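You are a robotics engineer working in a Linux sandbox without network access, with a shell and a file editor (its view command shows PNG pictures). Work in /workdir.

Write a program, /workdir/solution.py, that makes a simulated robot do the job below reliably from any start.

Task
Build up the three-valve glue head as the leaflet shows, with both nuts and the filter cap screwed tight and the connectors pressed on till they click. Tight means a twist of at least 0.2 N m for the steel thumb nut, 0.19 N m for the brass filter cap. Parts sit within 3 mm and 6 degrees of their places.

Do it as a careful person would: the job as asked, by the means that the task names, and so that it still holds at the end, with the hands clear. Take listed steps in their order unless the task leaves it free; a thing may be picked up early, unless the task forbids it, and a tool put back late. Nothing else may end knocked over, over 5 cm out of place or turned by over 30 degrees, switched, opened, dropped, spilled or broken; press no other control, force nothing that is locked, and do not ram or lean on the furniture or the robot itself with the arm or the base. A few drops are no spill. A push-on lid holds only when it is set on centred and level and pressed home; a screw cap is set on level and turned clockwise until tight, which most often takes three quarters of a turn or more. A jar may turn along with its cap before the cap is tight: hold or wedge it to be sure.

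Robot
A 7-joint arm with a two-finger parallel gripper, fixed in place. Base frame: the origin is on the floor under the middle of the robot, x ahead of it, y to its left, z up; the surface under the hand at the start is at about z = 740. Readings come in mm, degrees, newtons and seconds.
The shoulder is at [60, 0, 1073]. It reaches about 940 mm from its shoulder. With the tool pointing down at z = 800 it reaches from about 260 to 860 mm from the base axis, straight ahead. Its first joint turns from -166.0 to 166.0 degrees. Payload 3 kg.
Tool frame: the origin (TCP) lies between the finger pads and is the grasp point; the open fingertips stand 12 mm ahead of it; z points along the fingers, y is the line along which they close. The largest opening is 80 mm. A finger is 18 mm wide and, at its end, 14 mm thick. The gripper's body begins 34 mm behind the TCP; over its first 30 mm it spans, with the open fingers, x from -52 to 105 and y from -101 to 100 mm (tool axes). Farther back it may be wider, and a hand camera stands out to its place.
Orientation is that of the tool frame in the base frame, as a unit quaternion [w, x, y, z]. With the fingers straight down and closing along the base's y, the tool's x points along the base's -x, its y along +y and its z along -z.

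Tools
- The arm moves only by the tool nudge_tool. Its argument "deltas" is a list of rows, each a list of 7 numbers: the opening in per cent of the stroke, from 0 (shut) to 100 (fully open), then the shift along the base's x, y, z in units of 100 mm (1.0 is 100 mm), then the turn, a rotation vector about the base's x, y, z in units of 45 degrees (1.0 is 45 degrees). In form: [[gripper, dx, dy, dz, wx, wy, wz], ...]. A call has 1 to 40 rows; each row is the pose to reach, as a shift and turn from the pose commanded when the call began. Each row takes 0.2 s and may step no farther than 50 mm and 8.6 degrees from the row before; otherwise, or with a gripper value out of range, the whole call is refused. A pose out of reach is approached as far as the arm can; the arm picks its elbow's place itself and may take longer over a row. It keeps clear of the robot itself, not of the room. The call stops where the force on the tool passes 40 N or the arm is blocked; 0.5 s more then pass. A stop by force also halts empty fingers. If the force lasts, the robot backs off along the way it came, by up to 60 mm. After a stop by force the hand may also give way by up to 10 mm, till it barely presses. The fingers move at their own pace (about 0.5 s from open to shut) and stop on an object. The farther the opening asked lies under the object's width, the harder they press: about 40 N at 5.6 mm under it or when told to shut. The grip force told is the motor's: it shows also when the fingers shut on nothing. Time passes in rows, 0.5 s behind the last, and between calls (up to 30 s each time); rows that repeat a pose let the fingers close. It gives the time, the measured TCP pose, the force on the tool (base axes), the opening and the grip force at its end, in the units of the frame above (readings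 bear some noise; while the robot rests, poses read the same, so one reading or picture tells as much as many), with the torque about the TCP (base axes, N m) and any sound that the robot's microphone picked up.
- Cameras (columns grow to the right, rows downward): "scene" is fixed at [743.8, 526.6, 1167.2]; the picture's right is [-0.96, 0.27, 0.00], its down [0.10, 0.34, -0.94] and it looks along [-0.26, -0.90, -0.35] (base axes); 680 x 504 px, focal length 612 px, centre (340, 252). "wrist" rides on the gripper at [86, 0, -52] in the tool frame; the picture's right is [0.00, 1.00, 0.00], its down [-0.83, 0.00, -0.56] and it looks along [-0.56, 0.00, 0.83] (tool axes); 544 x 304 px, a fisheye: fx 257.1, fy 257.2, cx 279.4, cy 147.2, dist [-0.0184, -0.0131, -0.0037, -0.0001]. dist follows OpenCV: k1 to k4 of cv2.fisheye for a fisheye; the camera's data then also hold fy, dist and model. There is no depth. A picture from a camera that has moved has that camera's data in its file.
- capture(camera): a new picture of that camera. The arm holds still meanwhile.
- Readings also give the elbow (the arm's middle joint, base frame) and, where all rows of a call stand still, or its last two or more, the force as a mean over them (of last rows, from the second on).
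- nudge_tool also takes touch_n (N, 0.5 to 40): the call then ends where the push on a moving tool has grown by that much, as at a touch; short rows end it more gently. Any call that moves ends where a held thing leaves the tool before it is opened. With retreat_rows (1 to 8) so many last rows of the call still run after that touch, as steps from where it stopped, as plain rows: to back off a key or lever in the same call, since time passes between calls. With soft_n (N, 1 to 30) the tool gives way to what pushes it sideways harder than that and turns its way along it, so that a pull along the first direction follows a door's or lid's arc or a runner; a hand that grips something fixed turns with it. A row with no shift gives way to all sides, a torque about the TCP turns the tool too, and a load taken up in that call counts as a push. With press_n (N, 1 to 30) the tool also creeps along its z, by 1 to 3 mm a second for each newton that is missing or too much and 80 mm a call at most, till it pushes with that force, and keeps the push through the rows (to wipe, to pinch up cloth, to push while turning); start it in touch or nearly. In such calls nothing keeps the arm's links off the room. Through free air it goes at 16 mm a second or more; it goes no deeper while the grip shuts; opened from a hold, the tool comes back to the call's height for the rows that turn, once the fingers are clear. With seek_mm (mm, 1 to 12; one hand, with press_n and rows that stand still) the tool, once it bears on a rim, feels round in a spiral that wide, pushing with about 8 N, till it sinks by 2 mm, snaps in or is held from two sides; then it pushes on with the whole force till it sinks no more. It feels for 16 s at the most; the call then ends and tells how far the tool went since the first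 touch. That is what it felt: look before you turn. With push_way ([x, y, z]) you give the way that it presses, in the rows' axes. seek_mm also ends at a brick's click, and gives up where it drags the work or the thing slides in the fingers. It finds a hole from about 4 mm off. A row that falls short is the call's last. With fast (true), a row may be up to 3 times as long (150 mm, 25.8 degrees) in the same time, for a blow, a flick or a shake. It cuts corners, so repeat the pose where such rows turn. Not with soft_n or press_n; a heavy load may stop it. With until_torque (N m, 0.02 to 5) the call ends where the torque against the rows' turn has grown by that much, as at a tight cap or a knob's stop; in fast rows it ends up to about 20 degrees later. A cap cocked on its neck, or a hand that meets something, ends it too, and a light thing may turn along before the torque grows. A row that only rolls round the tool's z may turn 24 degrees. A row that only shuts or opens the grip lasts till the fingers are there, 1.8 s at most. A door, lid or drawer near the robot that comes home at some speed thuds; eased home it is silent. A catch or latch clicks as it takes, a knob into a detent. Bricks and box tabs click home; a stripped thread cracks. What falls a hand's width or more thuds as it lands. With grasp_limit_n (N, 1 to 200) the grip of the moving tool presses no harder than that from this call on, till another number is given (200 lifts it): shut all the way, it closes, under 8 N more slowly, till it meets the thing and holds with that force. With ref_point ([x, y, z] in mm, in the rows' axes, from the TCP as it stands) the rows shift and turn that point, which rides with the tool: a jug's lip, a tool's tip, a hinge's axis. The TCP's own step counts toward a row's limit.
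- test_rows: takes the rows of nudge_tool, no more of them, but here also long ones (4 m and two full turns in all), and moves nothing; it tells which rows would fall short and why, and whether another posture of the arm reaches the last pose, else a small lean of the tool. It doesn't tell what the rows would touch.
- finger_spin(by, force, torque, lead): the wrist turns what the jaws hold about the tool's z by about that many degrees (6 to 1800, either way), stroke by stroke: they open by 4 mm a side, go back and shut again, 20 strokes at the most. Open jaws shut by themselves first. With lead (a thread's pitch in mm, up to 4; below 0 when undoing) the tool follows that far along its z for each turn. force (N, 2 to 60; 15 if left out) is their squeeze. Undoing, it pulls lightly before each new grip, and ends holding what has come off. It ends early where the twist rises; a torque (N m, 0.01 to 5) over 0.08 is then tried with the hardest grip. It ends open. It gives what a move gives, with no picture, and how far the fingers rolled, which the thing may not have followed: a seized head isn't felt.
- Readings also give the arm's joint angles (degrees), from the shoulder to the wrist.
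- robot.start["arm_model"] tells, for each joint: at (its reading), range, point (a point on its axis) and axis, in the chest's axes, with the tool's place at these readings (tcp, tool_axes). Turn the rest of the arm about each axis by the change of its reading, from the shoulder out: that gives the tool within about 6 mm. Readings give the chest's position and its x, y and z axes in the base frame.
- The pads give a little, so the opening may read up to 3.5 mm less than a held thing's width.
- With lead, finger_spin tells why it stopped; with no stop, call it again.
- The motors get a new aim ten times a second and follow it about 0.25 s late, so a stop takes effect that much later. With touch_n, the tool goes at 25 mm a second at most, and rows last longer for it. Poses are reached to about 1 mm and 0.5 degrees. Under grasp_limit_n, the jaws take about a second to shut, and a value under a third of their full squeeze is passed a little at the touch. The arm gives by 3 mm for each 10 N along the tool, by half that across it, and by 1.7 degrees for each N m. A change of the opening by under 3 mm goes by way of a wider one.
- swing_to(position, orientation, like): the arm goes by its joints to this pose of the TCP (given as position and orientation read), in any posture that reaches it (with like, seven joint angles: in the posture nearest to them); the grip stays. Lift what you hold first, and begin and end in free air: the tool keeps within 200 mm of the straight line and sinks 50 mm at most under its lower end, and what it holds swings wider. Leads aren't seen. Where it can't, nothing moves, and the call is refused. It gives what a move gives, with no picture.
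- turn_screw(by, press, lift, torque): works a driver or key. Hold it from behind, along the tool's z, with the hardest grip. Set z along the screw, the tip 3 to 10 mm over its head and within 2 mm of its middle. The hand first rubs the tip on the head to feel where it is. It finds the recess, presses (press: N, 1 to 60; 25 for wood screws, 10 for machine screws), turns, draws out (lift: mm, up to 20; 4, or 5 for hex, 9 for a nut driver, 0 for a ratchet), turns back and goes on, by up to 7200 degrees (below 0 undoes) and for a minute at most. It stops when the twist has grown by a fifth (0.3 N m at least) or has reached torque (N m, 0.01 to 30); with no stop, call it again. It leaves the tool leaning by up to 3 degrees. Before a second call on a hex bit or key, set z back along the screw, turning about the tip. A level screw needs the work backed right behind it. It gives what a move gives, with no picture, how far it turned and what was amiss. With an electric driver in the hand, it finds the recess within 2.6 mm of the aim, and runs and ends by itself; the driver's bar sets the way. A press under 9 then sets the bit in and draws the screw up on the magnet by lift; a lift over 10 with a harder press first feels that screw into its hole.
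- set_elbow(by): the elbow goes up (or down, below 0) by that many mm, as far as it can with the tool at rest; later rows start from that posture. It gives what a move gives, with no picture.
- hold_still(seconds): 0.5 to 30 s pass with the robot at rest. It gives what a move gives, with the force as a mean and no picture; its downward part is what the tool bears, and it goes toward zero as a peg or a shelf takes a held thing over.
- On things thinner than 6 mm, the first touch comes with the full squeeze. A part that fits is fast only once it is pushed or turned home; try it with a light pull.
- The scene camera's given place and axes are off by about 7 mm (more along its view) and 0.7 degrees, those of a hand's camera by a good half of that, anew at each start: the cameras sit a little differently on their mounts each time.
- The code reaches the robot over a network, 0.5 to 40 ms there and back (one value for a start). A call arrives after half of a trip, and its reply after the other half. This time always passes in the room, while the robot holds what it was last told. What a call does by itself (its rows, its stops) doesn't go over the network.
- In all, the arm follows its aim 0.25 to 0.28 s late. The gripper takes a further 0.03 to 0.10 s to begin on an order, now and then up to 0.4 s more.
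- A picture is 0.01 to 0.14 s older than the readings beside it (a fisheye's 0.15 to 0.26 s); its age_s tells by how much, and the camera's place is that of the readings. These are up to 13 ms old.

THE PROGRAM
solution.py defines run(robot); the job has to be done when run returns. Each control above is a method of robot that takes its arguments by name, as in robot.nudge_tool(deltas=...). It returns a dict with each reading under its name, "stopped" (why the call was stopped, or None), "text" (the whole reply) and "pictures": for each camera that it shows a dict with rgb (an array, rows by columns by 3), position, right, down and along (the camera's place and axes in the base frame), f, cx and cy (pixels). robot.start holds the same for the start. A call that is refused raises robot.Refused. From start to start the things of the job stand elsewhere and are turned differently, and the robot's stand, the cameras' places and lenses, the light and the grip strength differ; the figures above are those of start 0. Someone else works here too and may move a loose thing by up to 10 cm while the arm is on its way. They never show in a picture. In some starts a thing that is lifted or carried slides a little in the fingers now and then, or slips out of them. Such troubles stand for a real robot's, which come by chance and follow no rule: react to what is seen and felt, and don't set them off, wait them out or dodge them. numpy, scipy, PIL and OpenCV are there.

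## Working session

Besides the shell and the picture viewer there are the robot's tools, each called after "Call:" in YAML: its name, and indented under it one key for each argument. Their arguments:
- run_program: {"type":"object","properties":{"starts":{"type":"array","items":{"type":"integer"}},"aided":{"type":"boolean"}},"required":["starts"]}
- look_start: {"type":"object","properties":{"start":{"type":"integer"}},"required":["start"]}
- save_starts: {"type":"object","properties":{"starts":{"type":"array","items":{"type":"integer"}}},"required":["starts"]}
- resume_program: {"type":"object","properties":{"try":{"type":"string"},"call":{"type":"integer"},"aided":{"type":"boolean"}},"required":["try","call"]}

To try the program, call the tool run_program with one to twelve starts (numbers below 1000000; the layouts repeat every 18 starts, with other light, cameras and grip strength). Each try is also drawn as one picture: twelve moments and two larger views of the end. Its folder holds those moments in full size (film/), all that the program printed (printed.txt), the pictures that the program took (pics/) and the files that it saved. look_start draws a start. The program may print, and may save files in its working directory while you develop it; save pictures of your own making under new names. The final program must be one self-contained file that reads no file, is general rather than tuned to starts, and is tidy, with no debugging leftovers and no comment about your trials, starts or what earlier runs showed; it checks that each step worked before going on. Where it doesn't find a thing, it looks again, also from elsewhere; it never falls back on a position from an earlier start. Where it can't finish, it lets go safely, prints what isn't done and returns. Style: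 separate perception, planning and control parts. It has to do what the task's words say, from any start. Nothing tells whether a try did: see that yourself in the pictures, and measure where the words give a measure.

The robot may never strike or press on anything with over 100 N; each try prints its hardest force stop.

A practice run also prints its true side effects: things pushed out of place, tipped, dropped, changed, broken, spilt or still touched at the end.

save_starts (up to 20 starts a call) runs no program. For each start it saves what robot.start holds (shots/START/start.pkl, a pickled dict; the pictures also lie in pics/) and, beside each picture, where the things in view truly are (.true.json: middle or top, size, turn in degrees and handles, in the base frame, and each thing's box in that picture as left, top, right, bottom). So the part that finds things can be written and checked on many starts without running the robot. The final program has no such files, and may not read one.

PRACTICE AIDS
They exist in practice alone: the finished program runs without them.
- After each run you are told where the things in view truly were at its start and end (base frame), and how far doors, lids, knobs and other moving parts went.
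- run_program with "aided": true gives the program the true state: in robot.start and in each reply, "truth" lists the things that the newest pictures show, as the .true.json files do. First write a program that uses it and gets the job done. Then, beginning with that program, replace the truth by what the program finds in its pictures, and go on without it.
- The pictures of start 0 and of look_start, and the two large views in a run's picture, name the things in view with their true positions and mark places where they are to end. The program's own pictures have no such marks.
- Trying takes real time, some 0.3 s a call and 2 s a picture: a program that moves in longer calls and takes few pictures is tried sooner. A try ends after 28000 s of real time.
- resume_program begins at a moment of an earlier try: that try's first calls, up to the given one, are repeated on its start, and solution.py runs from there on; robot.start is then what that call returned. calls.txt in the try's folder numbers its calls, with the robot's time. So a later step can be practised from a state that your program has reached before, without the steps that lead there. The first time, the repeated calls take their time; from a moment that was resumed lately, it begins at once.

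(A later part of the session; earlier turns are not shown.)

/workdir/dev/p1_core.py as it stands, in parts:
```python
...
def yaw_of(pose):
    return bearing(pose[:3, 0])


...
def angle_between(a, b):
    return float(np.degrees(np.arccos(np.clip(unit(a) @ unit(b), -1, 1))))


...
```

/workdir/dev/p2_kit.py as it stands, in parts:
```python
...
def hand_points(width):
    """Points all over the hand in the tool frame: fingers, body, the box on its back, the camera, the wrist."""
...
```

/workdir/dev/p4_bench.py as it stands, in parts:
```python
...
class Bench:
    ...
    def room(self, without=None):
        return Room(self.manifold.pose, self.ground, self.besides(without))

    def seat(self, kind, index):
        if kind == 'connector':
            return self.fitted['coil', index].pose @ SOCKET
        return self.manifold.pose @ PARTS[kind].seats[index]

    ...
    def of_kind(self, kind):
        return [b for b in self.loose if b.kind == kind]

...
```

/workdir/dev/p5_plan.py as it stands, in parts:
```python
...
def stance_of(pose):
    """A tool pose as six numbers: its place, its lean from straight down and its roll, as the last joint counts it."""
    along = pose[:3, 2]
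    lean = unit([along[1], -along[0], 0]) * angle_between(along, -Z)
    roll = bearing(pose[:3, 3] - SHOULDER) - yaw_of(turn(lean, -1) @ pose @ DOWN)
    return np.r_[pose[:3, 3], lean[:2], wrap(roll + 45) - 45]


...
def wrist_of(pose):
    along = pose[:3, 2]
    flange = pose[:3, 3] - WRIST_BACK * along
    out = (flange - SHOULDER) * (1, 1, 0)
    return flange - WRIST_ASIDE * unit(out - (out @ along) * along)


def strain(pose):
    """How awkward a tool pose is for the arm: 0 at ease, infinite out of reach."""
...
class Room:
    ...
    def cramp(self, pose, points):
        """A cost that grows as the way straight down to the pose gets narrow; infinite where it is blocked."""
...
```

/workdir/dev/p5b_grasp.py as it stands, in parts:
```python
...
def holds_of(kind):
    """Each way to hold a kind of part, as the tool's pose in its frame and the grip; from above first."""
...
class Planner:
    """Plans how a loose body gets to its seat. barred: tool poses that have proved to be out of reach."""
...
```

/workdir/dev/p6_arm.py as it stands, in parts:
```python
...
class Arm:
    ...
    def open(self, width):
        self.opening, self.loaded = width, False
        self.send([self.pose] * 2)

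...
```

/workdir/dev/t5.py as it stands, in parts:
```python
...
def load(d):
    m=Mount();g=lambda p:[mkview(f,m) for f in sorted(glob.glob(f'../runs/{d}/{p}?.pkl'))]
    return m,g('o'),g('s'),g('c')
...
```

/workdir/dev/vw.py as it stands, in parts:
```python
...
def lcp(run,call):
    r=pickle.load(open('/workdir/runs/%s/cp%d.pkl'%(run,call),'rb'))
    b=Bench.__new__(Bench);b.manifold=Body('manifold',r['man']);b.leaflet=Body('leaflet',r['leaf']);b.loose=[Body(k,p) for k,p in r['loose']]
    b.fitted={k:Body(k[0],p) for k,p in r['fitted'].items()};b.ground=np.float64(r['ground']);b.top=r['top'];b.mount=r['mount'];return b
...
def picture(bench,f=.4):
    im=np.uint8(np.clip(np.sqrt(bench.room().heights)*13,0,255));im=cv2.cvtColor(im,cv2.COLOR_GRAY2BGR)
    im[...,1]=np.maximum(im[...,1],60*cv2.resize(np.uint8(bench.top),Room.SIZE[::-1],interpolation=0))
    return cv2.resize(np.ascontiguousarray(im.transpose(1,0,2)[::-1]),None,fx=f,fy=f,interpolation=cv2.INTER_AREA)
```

```bash
cd /workdir/dev; RAW=1 SC=2 H=75 C=4 python3 vw.py 023_start24 65 66 67 68 72 73 74 75; python3 - <<'E'
import pickle,numpy as np
for n in (65,66,69):
    r=pickle.load(open('/workdir/runs/023_start24/v%03d.pkl'%n,'rb'))
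    print(n,r['p'],[(t['name'],np.round(t['centre']).tolist(),t['tilt']) for t in r['truth']])
E
```

```text
65 [ 597.4 -362.5  809.8] [('small blue seal', [590.0, 111.0, 800.0], 0), ('plunger needle', [589.0, 47.0, 811.0], 0), ('core tube', [590.0, 111.0, 829.0], 0), ('black valve coil', [576.0, 112.0, 827.0], 0), ('small blue seal', [590.0, 47.0, 800.0], 0), ('plunger needle', [590.0, 112.0, 811.0], 0), ('core tube', [589.0, 177.0, 829.0], 0), ('black valve coil', [577.0, 47.0, 827.0], 0), ('small blue seal', [589.0, 177.0, 800.0], 0), ('plunger needle', [589.0, 177.0, 811.0], 0), ('core tube', [590.0, 47.0, 829.0], 0), ('black valve coil', [576.0, 178.0, 827.0], 0), ('red clamp bar', [590.0, 112.0, 849.0], 0), ('short filter screen', [490.0, 97.0, 763.0], 0), ('grey connector', [708.0, -39.0, 752.0], 0), ('grey connector', [464.0, -150.0, 752.0], 0)]
66 [557.6 177.  863.7] [('small blue seal', [590.0, 111.0, 800.0], 0), ('plunger needle', [589.0, 47.0, 811.0], 0), ('core tube', [590.0, 111.0, 829.0], 0), ('black valve coil', [576.0, 112.0, 827.0], 0), ('small blue seal', [590.0, 47.0, 800.0], 0), ('plunger needle', [590.0, 112.0, 811.0], 0), ('core tube', [589.0, 177.0, 829.0], 0), ('black valve coil', [577.0, 47.0, 827.0], 0), ('small blue seal', [589.0, 177.0, 800.0], 0), ('plunger needle', [589.0, 177.0, 811.0], 0), ('core tube', [590.0, 47.0, 829.0], 0), ('black valve coil', [576.0, 178.0, 827.0], 0), ('red clamp bar', [590.0, 112.0, 849.0], 0), ('short filter screen', [490.0, 97.0, 763.0], 0), ('grey connector', [708.0, -39.0, 752.0], 0), ('grey connector', [464.0, -150.0, 752.0], 0)]
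69 [ 632.6 -364.1  914.4] [('small blue seal', [590.0, 111.0, 800.0], 0), ('plunger needle', [589.0, 47.0, 811.0], 0), ('core tube', [590.0, 111.0, 829.0], 0), ('black valve coil', [576.0, 112.0, 827.0], 0), ('small blue seal', [590.0, 47.0, 800.0], 0), ('plunger needle', [590.0, 112.0, 811.0], 0), ('core tube', [590.0, 177.0, 829.0], 0), ('black valve coil', [577.0, 47.0, 827.0], 0), ('small blue seal', [590.0, 177.0, 800.0], 0), ('plunger needle', [589.0, 177.0, 811.0], 0), ('core tube', [590.0, 47.0, 829.0], 0), ('black valve coil', [576.0, 178.0, 827.0], 0), ('red clamp bar', [590.0, 112.0, 849.0], 0), ('short filter screen', [490.0, 97.0, 763.0], 0), ('grey connector', [708.0, -39.0, 752.0], 0), ('grey connector', [464.0, -150.0, 752.0], 0)]
```

View /workdir/view/m.png

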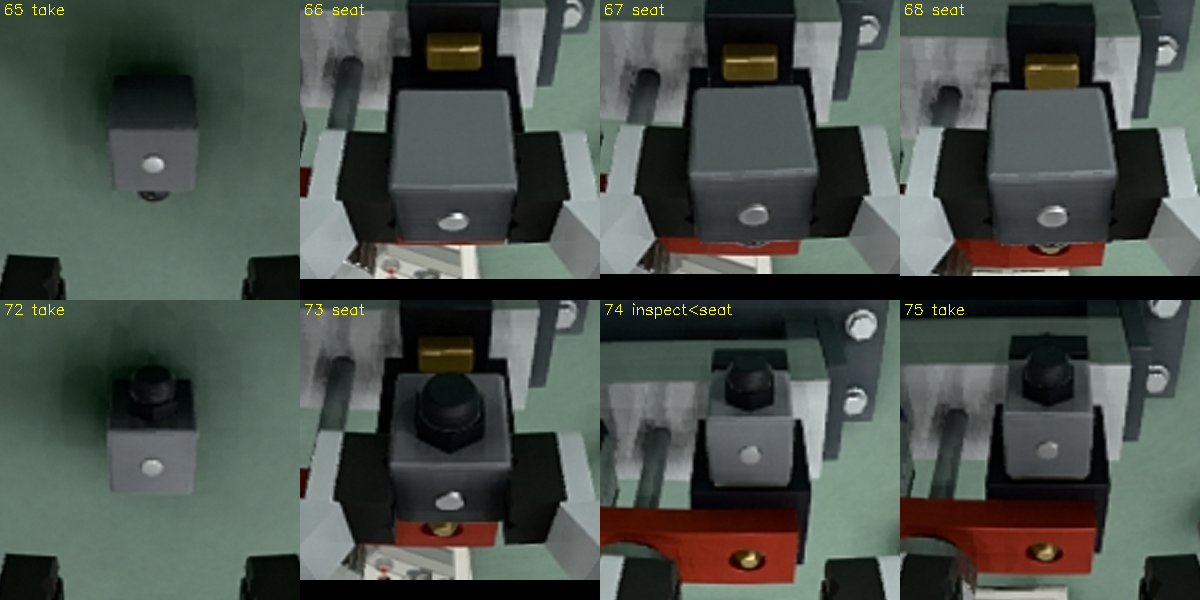

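```bash
cd /workdir/runs; ls -l --time-style=full-iso 023_start*/v001.pkl 023_start*/log.txt; grep -n -B12 -A28 "TROUBLE seal" 023_start0/log.txt | cut -c1-230 | head -70; grep -n "passed its limit" 023_start0/log.txt | cut -c1-250
```

```text
-rw-r--r-- 1 agent agent  23677 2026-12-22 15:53:41.128882241 +0000 023_start0/log.txt
-rw-r--r-- 1 agent agent 499258 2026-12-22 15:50:00.376401935 +0000 023_start0/v001.pkl
-rw-r--r-- 1 agent agent 139111 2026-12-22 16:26:08.276964369 +0000 023_start24/log.txt
-rw-r--r-- 1 agent agent 499258 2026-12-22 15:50:00.012872915 +0000 023_start24/v001.pkl
-rw-r--r-- 1 agent agent  85318 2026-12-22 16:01:01.164900801 +0000 023_start26/log.txt
-rw-r--r-- 1 agent agent 499258 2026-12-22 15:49:59.915550725 +0000 023_start26/v001.pkl
44-[  33   97s] PLAN seal at [-328.  -51.    4.] tilt 0: roll  -46 lean  0 op 42 c   0 -> roll  -46 lean  0 op 34 c   0 seat
45-[  34  105s]    follow<travel<take           n21 p[-311.4  -48.1   72.7] q7 -32 F[ 1. -0.  0.] Tz 0.02 w 9.0 g 0 t 83  
46-[  35  105s]    follow<travel<take           n5  p[-328.8  -50.3   62.7] q7 -37 F[ 0. -0. -0.] Tz 0.01 w 9.0 g 0 t 85  
47-[  36  106s]    open<take                    n2  p[-328.8  -50.3   62.8] q7 -37 F[ 0. -0.  0.] Tz -0.01 w 42.3 g 0 t 86  
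48-[  37  106s]   view v017 take
49-[  37  106s]   refit confirm<take seal share 0.79 [ 0.2  0.5  0.   0.  -0.  -0. ] truth-seen [-1.  -0.3 -0. ] tilt 0 dyaw 0
50-[  37  106s]   likeness 0.82
51-[  38  107s]    approach<take                n6  p[-329.2  -50.8   17.4] q7 -35 F[-0.  0.  0.] Tz 0.01 w 42.3 g 0 t 89 {'touch_n': 8} 
52-[  39  108s]    move<approach<take           n3  p[-327.1  -51.5   13.7] q7 -36 F[ 0. -0.  0.] Tz 0.03 w 42.3 g 0 t 90 {'touch_n': 8} 
53-[  40  108s]    move<settle<approach<take    n2  p[-328.3  -51.1   13.7] q7 -36 F[-0.  0. -1.] Tz 0.02 w 42.3 g 0 t 91  
54-[  41  109s]    squeeze<take                 n2  p[-328.8  -50.3   13.3] q7 -36 F[ 0. -0. -0.] Tz 0.02 w 24.9 g 31 t 92 {'grasp_limit_n': 35.0} 
55-[  42  110s]    follow<travel<seat           n22 p[-184.2  -22.3   72.7] q7 -39 F[-1. -2.  1.] Tz 0.01 w 0.3 g 29 t 96  stopped in row 14: the held thing left the tool
56:[  42  110s] TROUBLE seal 0 the part slipped out of the fingers
57-[  43  110s]    open<recover                 n2  p[-187.   -23.7   72.3] q7 -39 F[-0.  0. -0.] Tz 0.03 w 8.1 g 0 t 97  
58-[  44  111s]    move<rise<recover            n2  p[-186.8  -22.9   97.6] q7 -40 F[-0.  0.  1.] Tz 0.01 w 8.1 g 0 t 98 {'touch_n': 15} 
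59-[  44  111s] CHECKPOINT seal 0
60-[  45  111s]    follow<view<look_for         n6  p[-213.1   -3.3  174. ] q7 -19 F[0. 0. 1.] Tz 0.01 w 9.8 g 0 t 100  
61-[  46  112s]   view v018 view<look_for
62-[  47  113s]    follow<view<look_for         n11 p[-211.8  -43.6  175.4] q7 -63 F[-0.  0.  0.] Tz 0.00 w 9.8 g 0 t 103  
63-[  48  114s]   view v019 view<look_for
64-[  49  114s]    follow<view<look_for         n10 p[-181.2  -56.7  175.8] q7 -115 F[-0. -0.  0.] Tz 0.03 w 9.8 g 0 t 106  
65-[  50  115s]   view v020 view<look_for
66-[  50  115s]   refit confirm<review<look_for bar share 0.95 [-0.3 -0.3 -0.  -0.  -0.   0.1] truth-seen [0.  0.1 0.1] tilt 0 dyaw 0
67-[  50  115s]   likeness 0.78
68-[  50  115s]   refit confirm<review<look_for tube share 0.84 [-0.3 -0.1 -0.   0.   0.  -0. ] truth-seen [-0.2 -0.2  0.6] tilt 0 dyaw -0
69-[  50  115s]   likeness 0.88
70-[  50  115s]   refit confirm<review<look_for tube share 0.80 [ 0.4 -0.1 -0.  -0.  -0.   0. ] truth-seen [-0.3  0.5  0.6] tilt 0 dyaw 0
71-[  50  115s]   likeness 0.88
72-[  50  116s]   refit confirm<review<look_for tube share 0.73 [ 0.2  0.  -0.  -0.   0.  -0. ] truth-seen [-0.5 -0.   0.6] tilt 0 dyaw 0
73-[  50  116s]   likeness 0.89
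74-[  50  116s]   refit confirm<review<look_for seal share 0.94 [ 0.3 -0.1 -0.  -0.  -0.   0. ] truth-seen [-0.7  0.2 -0. ] tilt 0 dyaw 0
75-[  50  116s]   likeness 0.80
76-[  50  116s]   refit confirm<review<look_for seal share 0.90 [-0.1 -0.3 -0.  -0.  -0.   0. ] truth-seen [-0.1  0.1  0. ] tilt 0 dyaw 0
77-[  50  116s]   likeness 0.77
78-[  50  116s]   refit confirm<review<look_for filter share 0.76 [-0.3 -0.1 -0.  -0.   0.  -0. ] truth-seen [-0.6  0.6 -0.1] tilt 0 dyaw 0
79-[  50  116s]   likeness 0.48
80-[  50  116s]   candidates seal [('0.94', array([-285.,  -40.,    4.]), 0), ('0.27', array([-280.,  -35.,   13.]), 90)]
81-[  50  117s]   candidates rack [('0.36', array([-252.,  124.,   14.]), 0)]
82-[  50  119s]   candidates plunger [('0.32', array([-209.,  144.,    6.]), 90), ('0.28', array([-188.,  126.,    6.]), 90), ('0.28', array([-190.,  138.,    6.]), 90), ('0.26', array([-186.,  111.,    6.]), 90)]
83-[  50  120s] PLAN seal at [-285.  -40.    4.] tilt 0: roll  -45 lean  0 op 42 c   0 -> roll  -46 lean  0 op 34 c   0 seat
84-[  51  122s]    follow<travel<take           n18 p[-285.4  -40.9   63.2] q7 -38 F[ 0.  0. -0.] Tz 0.02 w 9.8 g 0 t 114  
101:[  65  131s]    move<insert<seat             n7  p[-65.   -0.2  68.4] q7 -44 F[1. 0. 0.] Tz -0.02 w 24.8 g 31 t 133 {'touch_n': 8} stopped in row 6: force passed its limit at 40 N (the readings are from after the stop)
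```

```bash
cd /workdir/runs; grep -n "candidates\|PLAN\|TROUBLE" 023_start26/log.txt | cut -c1-200 | head -60; ls 023_start26/cp* | tr '\n' ' '
```

```text
34:[  33   45s]   candidates bar [('0.91', array([-151.,  132.,    5.]), 0), ('0.91', array([-151.,  132.,    5.]), 0), ('0.63', array([-160.,  133.,    5.]), 0), ('0.62', array([-161.,  133.,    5.])
35:[  33   47s]   candidates cap [('0.91', array([248.,  32.,  21.]), 0), ('0.26', array([-260.,  296.,   21.]), 0)]
36:[  33   48s]   candidates tube [('0.91', array([ -85., -234.,   25.]), 0), ('0.87', array([-28., 171.,  25.]), 0), ('0.67', array([-267.,  288.,   25.]), 0), ('0.25', array([-259.,  279.,   25.]), 
37:[  33   49s]   candidates seal [('0.93', array([-194.,  -33.,    4.]), 0), ('0.89', array([ 56., -74.,   4.]), 0), ('0.81', array([-275., -149.,    4.]), 0)]
38:[  33   59s]   candidates rack [('0.74', array([-245.,   45.,   14.]), 0), ('0.61', array([-243.,   45.,   14.]), 0), ('0.54', array([-256.,   47.,   14.]), 0), ('0.53', array([-256.,   47.,   14.]
39:[  33   74s]   candidates coil [('0.73', array([348., -18.,  17.]), 0), ('0.73', array([348., -18.,  17.]), 0), ('0.67', array([ 216., -102.,   17.]), 0), ('0.61', array([288., 183.,  17.]), 0)]
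40:[  33   91s]   candidates connector [('0.83', array([378.,  48.,  12.]), 0), ('0.80', array([141., 117.,  12.]), 0), ('0.72', array([352., 237.,  12.]), 0), ('0.71', array([352., 237.,  12.]), 0)]
41:[  33   92s]   candidates nut [('0.70', array([ 70., 150.,   8.]), 0), ('0.62', array([  85., -170.,    8.]), 0), ('0.11', array([-213.,  237.,    8.]), 0)]
42:[  33   92s]   candidates filter [('0.61', array([242., -29.,  23.]), 0)]
44:[  33   95s] PLAN seal at [-194.  -33.    4.] tilt 0: roll  -38 lean  0 op 42 c   0 -> roll  -57 lean  0 op 34 c   1 seat
65:[  48  114s] PLAN seal at [-275. -149.    4.] tilt 0: roll  -43 lean  0 op 42 c   2 -> roll  -54 lean  0 op 34 c  30 seat
90:[  67  132s] PLAN seal at [ 56. -74.   4.] tilt 0: roll  -27 lean 10 op 42 c  18 -> roll  -51 lean 10 op 34 c  11 seat
114:[  85  146s] PLAN plunger at [-290.   54.   29.] tilt 0: roll  -46 lean  0 op 28 c   0 -> roll  -57 lean  0 op 20 c   0 seat
134:[ 100  158s] PLAN plunger at [-246.   45.   29.] tilt 0: roll  -44 lean  0 op 28 c   0 -> roll  -64 lean  0 op 20 c   1 seat
155:[ 116  172s] PLAN plunger at [-202.   37.   29.] tilt 0: roll  -43 lean  0 op 28 c   0 -> roll  -71 lean  0 op 20 c   1 seat
175:[ 131  186s] PLAN tube at [-28. 171.  25.] tilt 0: roll  -46 lean  0 op 35 c   0 -> roll  -47 lean  0 op 27 c   0 seat
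181:[ 134  189s] TROUBLE tube 0 it is no longer where it was
200:[ 141  196s]   candidates tube [('0.92', array([  2., 107.,  25.]), 0)]
245:[ 157  211s]   candidates tube [('0.43', array([-268.,  290.,   25.]), 0), ('0.31', array([-263.,  304.,   11.]), 96)]
246:[ 157  211s] PLAN tube at [  2. 107.  25.] tilt 0: roll  -49 lean  0 op 35 c   0 -> roll  -47 lean  0 op 27 c   0 seat
286:[ 179  233s]   candidates tube []
329:[ 195  248s]   candidates tube [('0.70', array([-267.,  290.,   25.]), 0), ('0.29', array([-261.,  304.,   11.]), 97), ('0.28', array([-279.,  305.,   11.]), 96), ('0.19', array([-256.,  281.,   1
330:[ 195  249s] PLAN tube at [ -85. -233.   25.] tilt 0: roll  -46 lean  0 op 35 c   8 -> roll  -44 lean  0 op 27 c   0 seat
357:[ 216  269s] PLAN tube at [-267.  290.   25.] tilt 0: roll   41 lean 30 op 35 c  29 -> roll  -71 lean 30 op 27 c  21 seat
379:[ 232  286s] PLAN coil at [347. -17.  17.] tilt 0: roll   -2 lean  0 op 50 c   1 -> roll  -87 lean  0 op 42 c   3 seat
400:[ 247  323s] PLAN coil at [ 216. -101.   17.] tilt 0: roll  -93 lean  0 op 50 c   1 -> roll   86 lean  0 op 42 c   9 seat
422:[ 263  340s] PLAN coil at [288. 184.  17.] tilt 0: roll -127 lean  5 op 50 c  12 -> roll -101 lean  5 op 42 c   4 seat
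448:[ 283  358s] PLAN bar at [-151.  133.    5.] tilt 0: roll  -78 lean  0 op 40 c   1 -> roll  -94 lean  0 op 32 c   0 seat
468:[ 297  373s] PLAN nut at [ 69. 151.   8.] tilt 0: roll  -44 lean  0 op 42 c   0 -> roll -161 lean  0 op 34 c   0 seat
582:[ 405  477s] PLAN nut at [  84. -169.    8.] tilt 0: roll  -44 lean  0 op 42 c   6 -> roll -158 lean  0 op 34 c   0 seat
684:[ 501  575s] PLAN connector at [378.  49.  12.] tilt 0: roll  -63 lean  0 op 37 c   1 -> roll    2 lean  0 op 29 c   6 seat
711:[ 521  604s] PLAN connector at [140. 117.  12.] tilt 0: roll  -18 lean  5 op 47 c  34 -> roll  -46 lean  5 op 47 c   3 TABLE
741:[ 543  629s]   candidates connector [('0.94', array([ 345., -156.,   12.]), 0), ('0.94', array([ 345., -156.,   12.]), 180), ('0.94', array([ 345., -156.,   12.]), 0), ('0.94', array([ 345., -156.
742:[ 543  629s] PLAN connector at [ 345. -156.   12.] tilt 0: roll   44 lean  0 op 37 c   3 -> roll   -5 lean  0 op 29 c   5 seat
766:[ 560  658s] TROUBLE connector 2 no such part is in sight that the hand can get at
769:[ 561  658s] TROUBLE connector 2 no such part is in sight that the hand can get at
772:[ 562  659s] TROUBLE connector 2 no such part is in sight that the hand can get at
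775:[ 563  659s] TROUBLE connector 2 no such part is in sight that the hand can get at
778:[ 564  660s] TROUBLE connector 2 no such part is in sight that the hand can get at
781:[ 565  660s] TROUBLE connector 2 no such part is in sight that the hand can get at
784:[ 566  661s] TROUBLE connector 2 no such part is in sight that the hand can get at
787:[ 567  661s] TROUBLE connector 2 no such part is in sight that the hand can get at
790:[ 568  662s] TROUBLE connector 2 no such part is in sight that the hand can get at
793:[ 569  662s] TROUBLE connector 2 no such part is in sight that the hand can get at
023_start26/cp100.pkl 023_start26/cp116.pkl 023_start26/cp131.pkl 023_start26/cp135.pkl 023_start26/cp173.pkl 023_start26/cp216.pkl 023_start26/cp232.pkl 023_start26/cp247.pkl 023_start26/cp263.pkl 023_start26/cp283.pkl 023_start26/cp297.pkl 023_start26/cp33.pkl 023_start26/cp405.pkl 023_start26/cp48.pkl 023_start26/cp501.pkl 023_start26/cp521.pkl 023_start26/cp537.pkl 023_start26/cp560.pkl 023_start26/cp561.pkl 023_start26/cp562.pkl 023_start26/cp563.pkl 023_start26/cp564.pkl 023_start26/cp565.pkl 023_start26/cp566.pkl 023_start26/cp567.pkl 023_start26/cp568.pkl 023_start26/cp569.pkl 023_start26/cp67.pkl 023_start26/cp85.pkl 
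```

```bash
cd /workdir/dev; cat > t12.py <<'E'
__name__='x';exec(open('vw.py').read())
b=lcp('023_start26',560)
print([(x.kind,np.round(x.place),round(yaw_of(x.pose))) for x in b.loose], b.manifold.place,yaw_of(b.manifold.pose))
c=b.of_kind('connector')[0]
P=Planner(b,c,b.seat('connector',2))
for hold,grip in holds_of('connector'):
    pose=c.pose@hold
    if pose[2,2]<-.5 and round(angle_between(pose[:3,2],-Z))%10==0:
        print(np.round(yaw_of(grip.frame)),np.round(stance_of(pose)[3:]),'stretch %.0f'%np.linalg.norm(wrist_of(pose)-SHOULDER),strain(pose),P.room.cramp(pose,hand_points(round(grip.width+16))))
cv2.imwrite('/workdir/view/m.png',picture(b,.6))
E
python3 t12.py; grep -n "name\|layout" ../shots/*/pics/*true.json | head -3; ls ../shots
```

```text
[('cap', array([ 621., -286.,  740.]), 0), ('rack', array([636., 208., 740.]), 79), ('connector', array([ 833., -390.,  740.]), -91), ('filter', array([ 561., -280.,  740.]), 0)] [589.61 -38.08 740.  ] -89.98903399410524
90.0 [ -0.  -0. -26.] stretch 785 inf 0.0
-90.0 [  -0.   -0. -206.] stretch 785 inf 0.0
0.0 [-0. -0. 64.] stretch 780 inf 0.0
180.0 [  -0.   -0. -116.] stretch 780 inf 0.0
90.0 [ -0. -10. -26.] stretch 756 inf 0.0
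-90.0 [   0.   10. -206.] stretch 818 inf 0.0
0.0 [-10.   0.  64.] stretch 767 inf 0.0
180.0 [  10.   -0. -116.] stretch 797 inf 0.0
90.0 [  0.  10. -26.] stretch 818 inf 0.0
-90.0 [  -0.  -10. -206.] stretch 756 inf 0.0
0.0 [10. -0. 64.] stretch 797 inf 0.0
180.0 [ -10.    0. -116.] stretch 767 inf 0.0
90.0 [ -0. -20. -26.] stretch 731 inf 0.0
-90.0 [   0.   20. -206.] stretch 853 inf 0.0
0.0 [-20.   0.  64.] stretch 756 inf 0.0
180.0 [  20.   -0. -116.] stretch 815 inf 0.0
90.0 [  0.  20. -26.] stretch 853 inf 0.0
-90.0 [  -0.  -20. -206.] stretch 731 inf 0.0
0.0 [20. -0. 64.] stretch 815 inf 0.0
180.0 [ -20.    0. -116.] stretch 756 inf 0.0
90.0 [ -1. -30. -26.] stretch 713 inf 0.0
-90.0 [   1.   30. -206.] stretch 890 inf 0.0
0.0 [-30.   1.  64.] stretch 748 inf 0.0
180.0 [  30.   -1. -116.] stretch 836 inf 0.0
90.0 [  1.  30. -26.] stretch 890 inf 0.0
-90.0 [  -1.  -30. -206.] stretch 713 inf 0.0
0.0 [30. -1. 64.] stretch 836 inf 0.0
180.0 [ -30.    1. -116.] stretch 748 inf 0.0
90.0 [ -1. -40. -26.] stretch 701 6.446468510511689 inf
-90.0 [   1.   40. -206.] stretch 926 inf inf
0.0 [-40.   1.  64.] stretch 744 inf inf
180.0 [  40.   -1. -116.] stretch 857 inf inf
90.0 [  1.  40. -26.] stretch 926 inf 16.0
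-90.0 [  -1.  -40. -206.] stretch 701 inf 0.0
0.0 [40. -1. 64.] stretch 857 inf 0.0
180.0 [ -40.    1. -116.] stretch 744 inf 0.0
90.0 [ -1. -50. -26.] stretch 696 10.903913030944235 inf
-90.0 [   1.   50. -206.] stretch 962 inf inf
0.0 [-50.   1.  64.] stretch 743 inf inf
180.0 [  50.   -1. -116.] stretch 879 inf inf
90.0 [  1.  50. -26.] stretch 962 inf inf
-90.0 [  -1.  -50. -206.] stretch 696 inf inf
0.0 [50. -1. 64.] stretch 879 inf 0.0
180.0 [ -50.    1. -116.] stretch 743 inf 0.0
-90.0 [   1.   60. -206.] stretch 995 inf inf
180.0 [  60.   -1. -116.] stretch 901 inf inf
90.0 [  1.  60. -26.] stretch 995 inf inf
0.0 [60. -1. 64.] stretch 901 inf inf
../shots/0/pics/000_scene.true.json:1:{"time_s": 0.0, "things": [{"name": "small blue seal", "centre": [692.0, -70.0, 744.0], "size": [26.0, 26.0, 8.0], "yaw": 132.0, "tilt": 0, "foot_top_z": [740.0, 748.0], "box": [221, 407, 245, 426]}, {"name": "plunger needle", "centre": [780.0, -203.0, 769.0], "size": [12.0, 12.0, 50.0], "yaw": -127.0, "tilt": 0, "foot_top_z": [744.0, 794.0], "box": [143, 332, 155, 354]}, {"name": "core tube", "centre": [529.0, -101.0, 766.0], "size": [28.0, 28.0, 51.0], "yaw": 118.0, "tilt": 0, "foot_top_z": [740.0, 791.0], "box": [350, 346, 373, 389]}, {"name": "black valve coil", "centre": [258.0, -564.0, 757.0], "size": [34.0, 60.0, 34.0], "yaw": 138.0, "tilt": 0, "foot_top_z": [740.0, 774.0], "box": [407, 222, 430, 248]}, {"name": "small blue seal", "centre": [612.0, -310.0, 744.0], "size": [26.0, 26.0, 8.0], "yaw": -180.0, "tilt": 0, "foot_top_z": [740.0, 748.0], "box": [258, 310, 276, 322]}, {"name": "plunger needle", "centre": [752.0, -239.0, 769.0], "size": [12.0, 12.0, 50.0], "yaw": -127.0, "tilt": 0, "foot_top_z": [744.0, 794.0], "box": [165, 317, 176, 338]}, {"name": "core tube", "centre":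 [684.0, -208.0, 766.0], "size": [28.0, 28.0, 51.0], "yaw": 31.0, "tilt": 0, "foot_top_z": [740.0, 791.0], "box": [216, 323, 237, 363]}, {"name": "black valve coil", "centre": [283.0, -696.0, 757.0], "size": [34.0, 60.0, 34.0], "yaw": 52.0, "tilt": 0, "foot_top_z": [740.0, 774.0], "box": [369, 208, 399, 228]}, {"name": "small blue seal", "centre": [742.0, -37.0, 744.0], "size": [26.0, 26.0, 8.0], "yaw": 156.0, "tilt": 0, "foot_top_z": [740.0, 748.0], "box": [177, 431, 203, 453]}, {"name": "plunger needle", "centre": [725.0, -274.0, 769.0], "size": [12.0, 12.0, 50.0], "yaw": -127.0, "tilt": 0, "foot_top_z": [744.0, 794.0], "box": [185, 303, 195, 323]}, {"name": "core tube", "centre": [422.0, -202.0, 766.0], "size": [28.0, 28.0, 51.0], "yaw": -174.0, "tilt": 0, "foot_top_z": [740.0, 791.0], "box": [401, 302, 420, 339]}, {"name": "black valve coil", "centre": [100.0, -513.0, 757.0], "size": [34.0, 60.0, 34.0], "yaw": 112.0, "tilt": 0, "foot_top_z": [740.0, 774.0], "box": [485, 223, 516, 248]}, {"name": "red clamp bar", "centre": [615.0, -411.0, 745.0], "size": [158.0, 24.0, 10.0], "yaw": -141.0, "tilt": 0, "foot_top_z": [740.0, 750.0], "box": [215, 271, 291, 311]}, {"name": "short filter screen", "centre": [409.0, -290.0, 763.0], "size": [22.0, 22.0, 46.0], "yaw": -26.0, "tilt": 0, "foot_top_z": [740.0, 786.0], "box": [389, 278, 404, 311]}, {"name": "grey connector", "centre": [443.0, -589.0, 752.0], "size": [22.0, 32.0, 24.0], "yaw": 120.0, "tilt": 0, "foot_top_z": [740.0, 764.0], "box": [319, 233, 336, 249]}, {"name": "grey connector", "centre": [207.0, -543.0, 752.0], "size": [22.0, 32.0, 24.0], "yaw": -24.0, "tilt": 0, "foot_top_z": [740.0, 764.0], "box": [439, 232, 451, 246]}]}
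../shots/0/pics/000_wrist.true.json:1:{"time_s": 0.0, "things": [{"name": "small blue seal", "centre": [692.0, -70.0, 744.0], "size": [26.0, 26.0, 8.0], "yaw": 132.0, "tilt": 0, "foot_top_z": [740.0, 748.0], "box": [273, 107, 285, 120]}, {"name": "plunger needle", "centre": [780.0, -203.0, 769.0], "size": [12.0, 12.0, 50.0], "yaw": -127.0, "tilt": 0, "foot_top_z": [744.0, 794.0], "box": [212, 154, 219, 166]}, {"name": "core tube", "centre": [529.0, -101.0, 766.0], "size": [28.0, 28.0, 51.0], "yaw": 118.0, "tilt": 0, "foot_top_z": [740.0, 791.0], "box": [251, 22, 268, 39]}, {"name": "black valve coil", "centre": [258.0, -564.0, 757.0], "size": [34.0, 60.0, 34.0], "yaw": 138.0, "tilt": 0, "foot_top_z": [740.0, 774.0], "box": [41, -64, 83, -15]}, {"name": "small blue seal", "centre": [612.0, -310.0, 744.0], "size": [26.0, 26.0, 8.0], "yaw": -180.0, "tilt": 0, "foot_top_z": [740.0, 748.0], "box": [151, 74, 165, 88]}, {"name": "plunger needle", "centre": [752.0, -239.0, 769.0], "size": [12.0, 12.0, 50.0], "yaw": -127.0, "tilt": 0, "foot_top_z": [744.0, 794.0], "box": [192, 143, 200, 155]}, {"name": "core tube", "centre": [684.0, -208.0, 766.0], "size": [28.0, 28.0, 51.0], "yaw": 31.0, "tilt": 0, "foot_top_z": [740.0, 791.0], "box": [201, 104, 217, 124]}, {"name": "black valve coil", "centre": [283.0, -696.0, 757.0], "size": [34.0, 60.0, 34.0], "yaw": 52.0, "tilt": 0, "foot_top_z": [740.0, 774.0]}, {"name": "small blue seal", "centre": [742.0, -37.0, 744.0], "size": [26.0, 26.0, 8.0], "yaw": 156.0, "tilt": 0, "foot_top_z": [740.0, 748.0], "box": [289, 128, 301, 140]}, {"name": "plunger needle", "centre": [725.0, -274.0, 769.0], "size": [12.0, 12.0, 50.0], "yaw": -127.0, "tilt": 0, "foot_top_z": [744.0, 794.0], "box": [173, 132, 182, 143]}, {"name": "core tube", "centre": [422.0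, -202.0, 766.0], "size": [28.0, 28.0, 51.0], "yaw": -174.0, "tilt": 0, "foot_top_z": [740.0, 791.0], "box": [186, -31, 209, -13]}, {"name": "black valve coil", "centre": [100.0, -513.0, 757.0], "size": [34.0, 60.0, 34.0], "yaw": 112.0, "tilt": 0, "foot_top_z": [740.0, 774.0]}, {"name": "red clamp bar", "centre": [615.0, -411.0, 745.0], "size": [158.0, 24.0, 10.0], "yaw": -141.0, "tilt": 0, "foot_top_z": [740.0, 750.0], "box": [89, 49, 152, 118]}, {"name": "short filter screen", "centre": [409.0, -290.0, 763.0], "size": [22.0, 22.0, 46.0], "yaw": -26.0, "tilt": 0, "foot_top_z": [740.0, 786.0], "box": [135, -31, 163, -10]}, {"name": "grey connector", "centre": [443.0, -589.0, 752.0], "size": [22.0, 32.0, 24.0], "yaw": 120.0, "tilt": 0, "foot_top_z": [740.0, 764.0], "box": [44, 20, 62, 43]}, {"name": "grey connector", "centre": [207.0, -543.0, 752.0], "size": [22.0, 32.0, 24.0], "yaw": -24.0, "tilt": 0, "foot_top_z": [740.0, 764.0], "box": [59, -71, 81, -48]}]}
../shots/1/pics/000_scene.true.json:1:{"time_s": 0.0, "things": [{"name": "small blue seal", "centre": [437.0, 780.0, 744.0], "size": [26.0, 26.0, 8.0], "yaw": -89.0, "tilt": 0, "foot_top_z": [740.0, 748.0], "box": [135, 345, 154, 358]}, {"name": "plunger needle", "centre": [234.0, 684.0, 769.0], "size": [12.0, 12.0, 50.0], "yaw": -58.0, "tilt": 0, "foot_top_z": [744.0, 794.0], "box": [236, 373, 247, 397]}, {"name": "core tube", "centre": [131.0, 685.0, 766.0], "size": [28.0, 28.0, 51.0], "yaw": 10.0, "tilt": 0, "foot_top_z": [740.0, 791.0], "box": [252, 423, 278, 473]}, {"name": "black valve coil", "centre": [632.0, 245.0, 757.0], "size": [34.0, 60.0, 34.0], "yaw": 62.0, "tilt": 0, "foot_top_z": [740.0, 774.0], "box": [401, 248, 420, 270]}, {"name": "small blue seal", "centre": [290.0, 842.0, 744.0], "size": [26.0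, 26.0, 8.0], "yaw": -139.0, "tilt": 0, "foot_top_z": [740.0, 748.0], "box": [92, 405, 116, 422]}, {"name": "plunger needle", "centre": [258.0, 646.0, 769.0], "size": [12.0, 12.0, 50.0], "yaw": -58.0, "tilt": 0, "foot_top_z": [744.0, 794.0], "box": [262, 359, 272, 381]}, {"name": "core tube", "centre": [545.0, 598.0, 766.0], "size": [28.0, 28.0, 51.0], "yaw": -58.0, "tilt": 0, "foot_top_z": [740.0, 791.0], "box": [241, 279, 257, 310]}, {"name": "black valve coil", "centre": [615.0, 483.0, 757.0], "size": [34.0, 60.0, 34.0], "yaw": 1.0, "tilt": 0, "foot_top_z": [740.0, 774.0], "box": [282, 264, 318, 289]}, {"name": "small blue seal", "centre": [360.0, 362.0, 744.0], "size": [26.0, 26.0, 8.0], "yaw": 174.0, "tilt": 0, "foot_top_z": [740.0, 748.0], "box": [416, 321, 433, 333]}, {"name": "plunger needle", "centre": [282.0, 608.0, 769.0], "size": [12.0, 12.0, 50.0], "yaw": -58.0, "tilt": 0, "foot_top_z": [744.0, 794.0], "box": [285, 345, 295, 367]}, {"name": "core tube", "centre": [406.0, 697.0, 766.0], "size": [28.0, 28.0, 51.0], "yaw": 86.0, "tilt": 0, "foot_top_z": [740.0, 791.0], "box": [196, 321, 216, 358]}, {"name": "black valve coil", "centre": [545.0, 122.0, 757.0], "size": [34.0, 60.0, 34.0], "yaw": -103.0, "tilt": 0, "foot_top_z": [740.0, 774.0], "box": [472, 250, 497, 277]}, {"name": "red clamp bar", "centre": [453.0, 357.0, 745.0], "size": [158.0, 24.0, 10.0], "yaw": 135.0, "tilt": 0, "foot_top_z": [740.0, 750.0], "box": [378, 285, 420, 326]}, {"name": "short filter screen", "centre": [711.0, 384.0, 763.0], "size": [22.0, 22.0, 46.0], "yaw": 9.0, "tilt": 0, "foot_top_z": [740.0, 786.0], "box": [326, 238, 337, 263]}, {"name": "grey connector", "centre": [407.0, 272.0, 752.0], "size": [22.0, 32.0, 24.0], "yaw": 72.0, "tilt": 0, "foot_top_z": [740.0, 764.0], "box": [450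, 295, 467, 313]}, {"name": "grey connector", "centre": [552.0, 446.0, 752.0], "size": [22.0, 32.0, 24.0], "yaw": -178.0, "tilt": 0, "foot_top_z": [740.0, 764.0], "box": [322, 278, 336, 290]}]}
0
1
10
11
12
13
14
15
16
17
2
3
4
5
6
7
8
9
```

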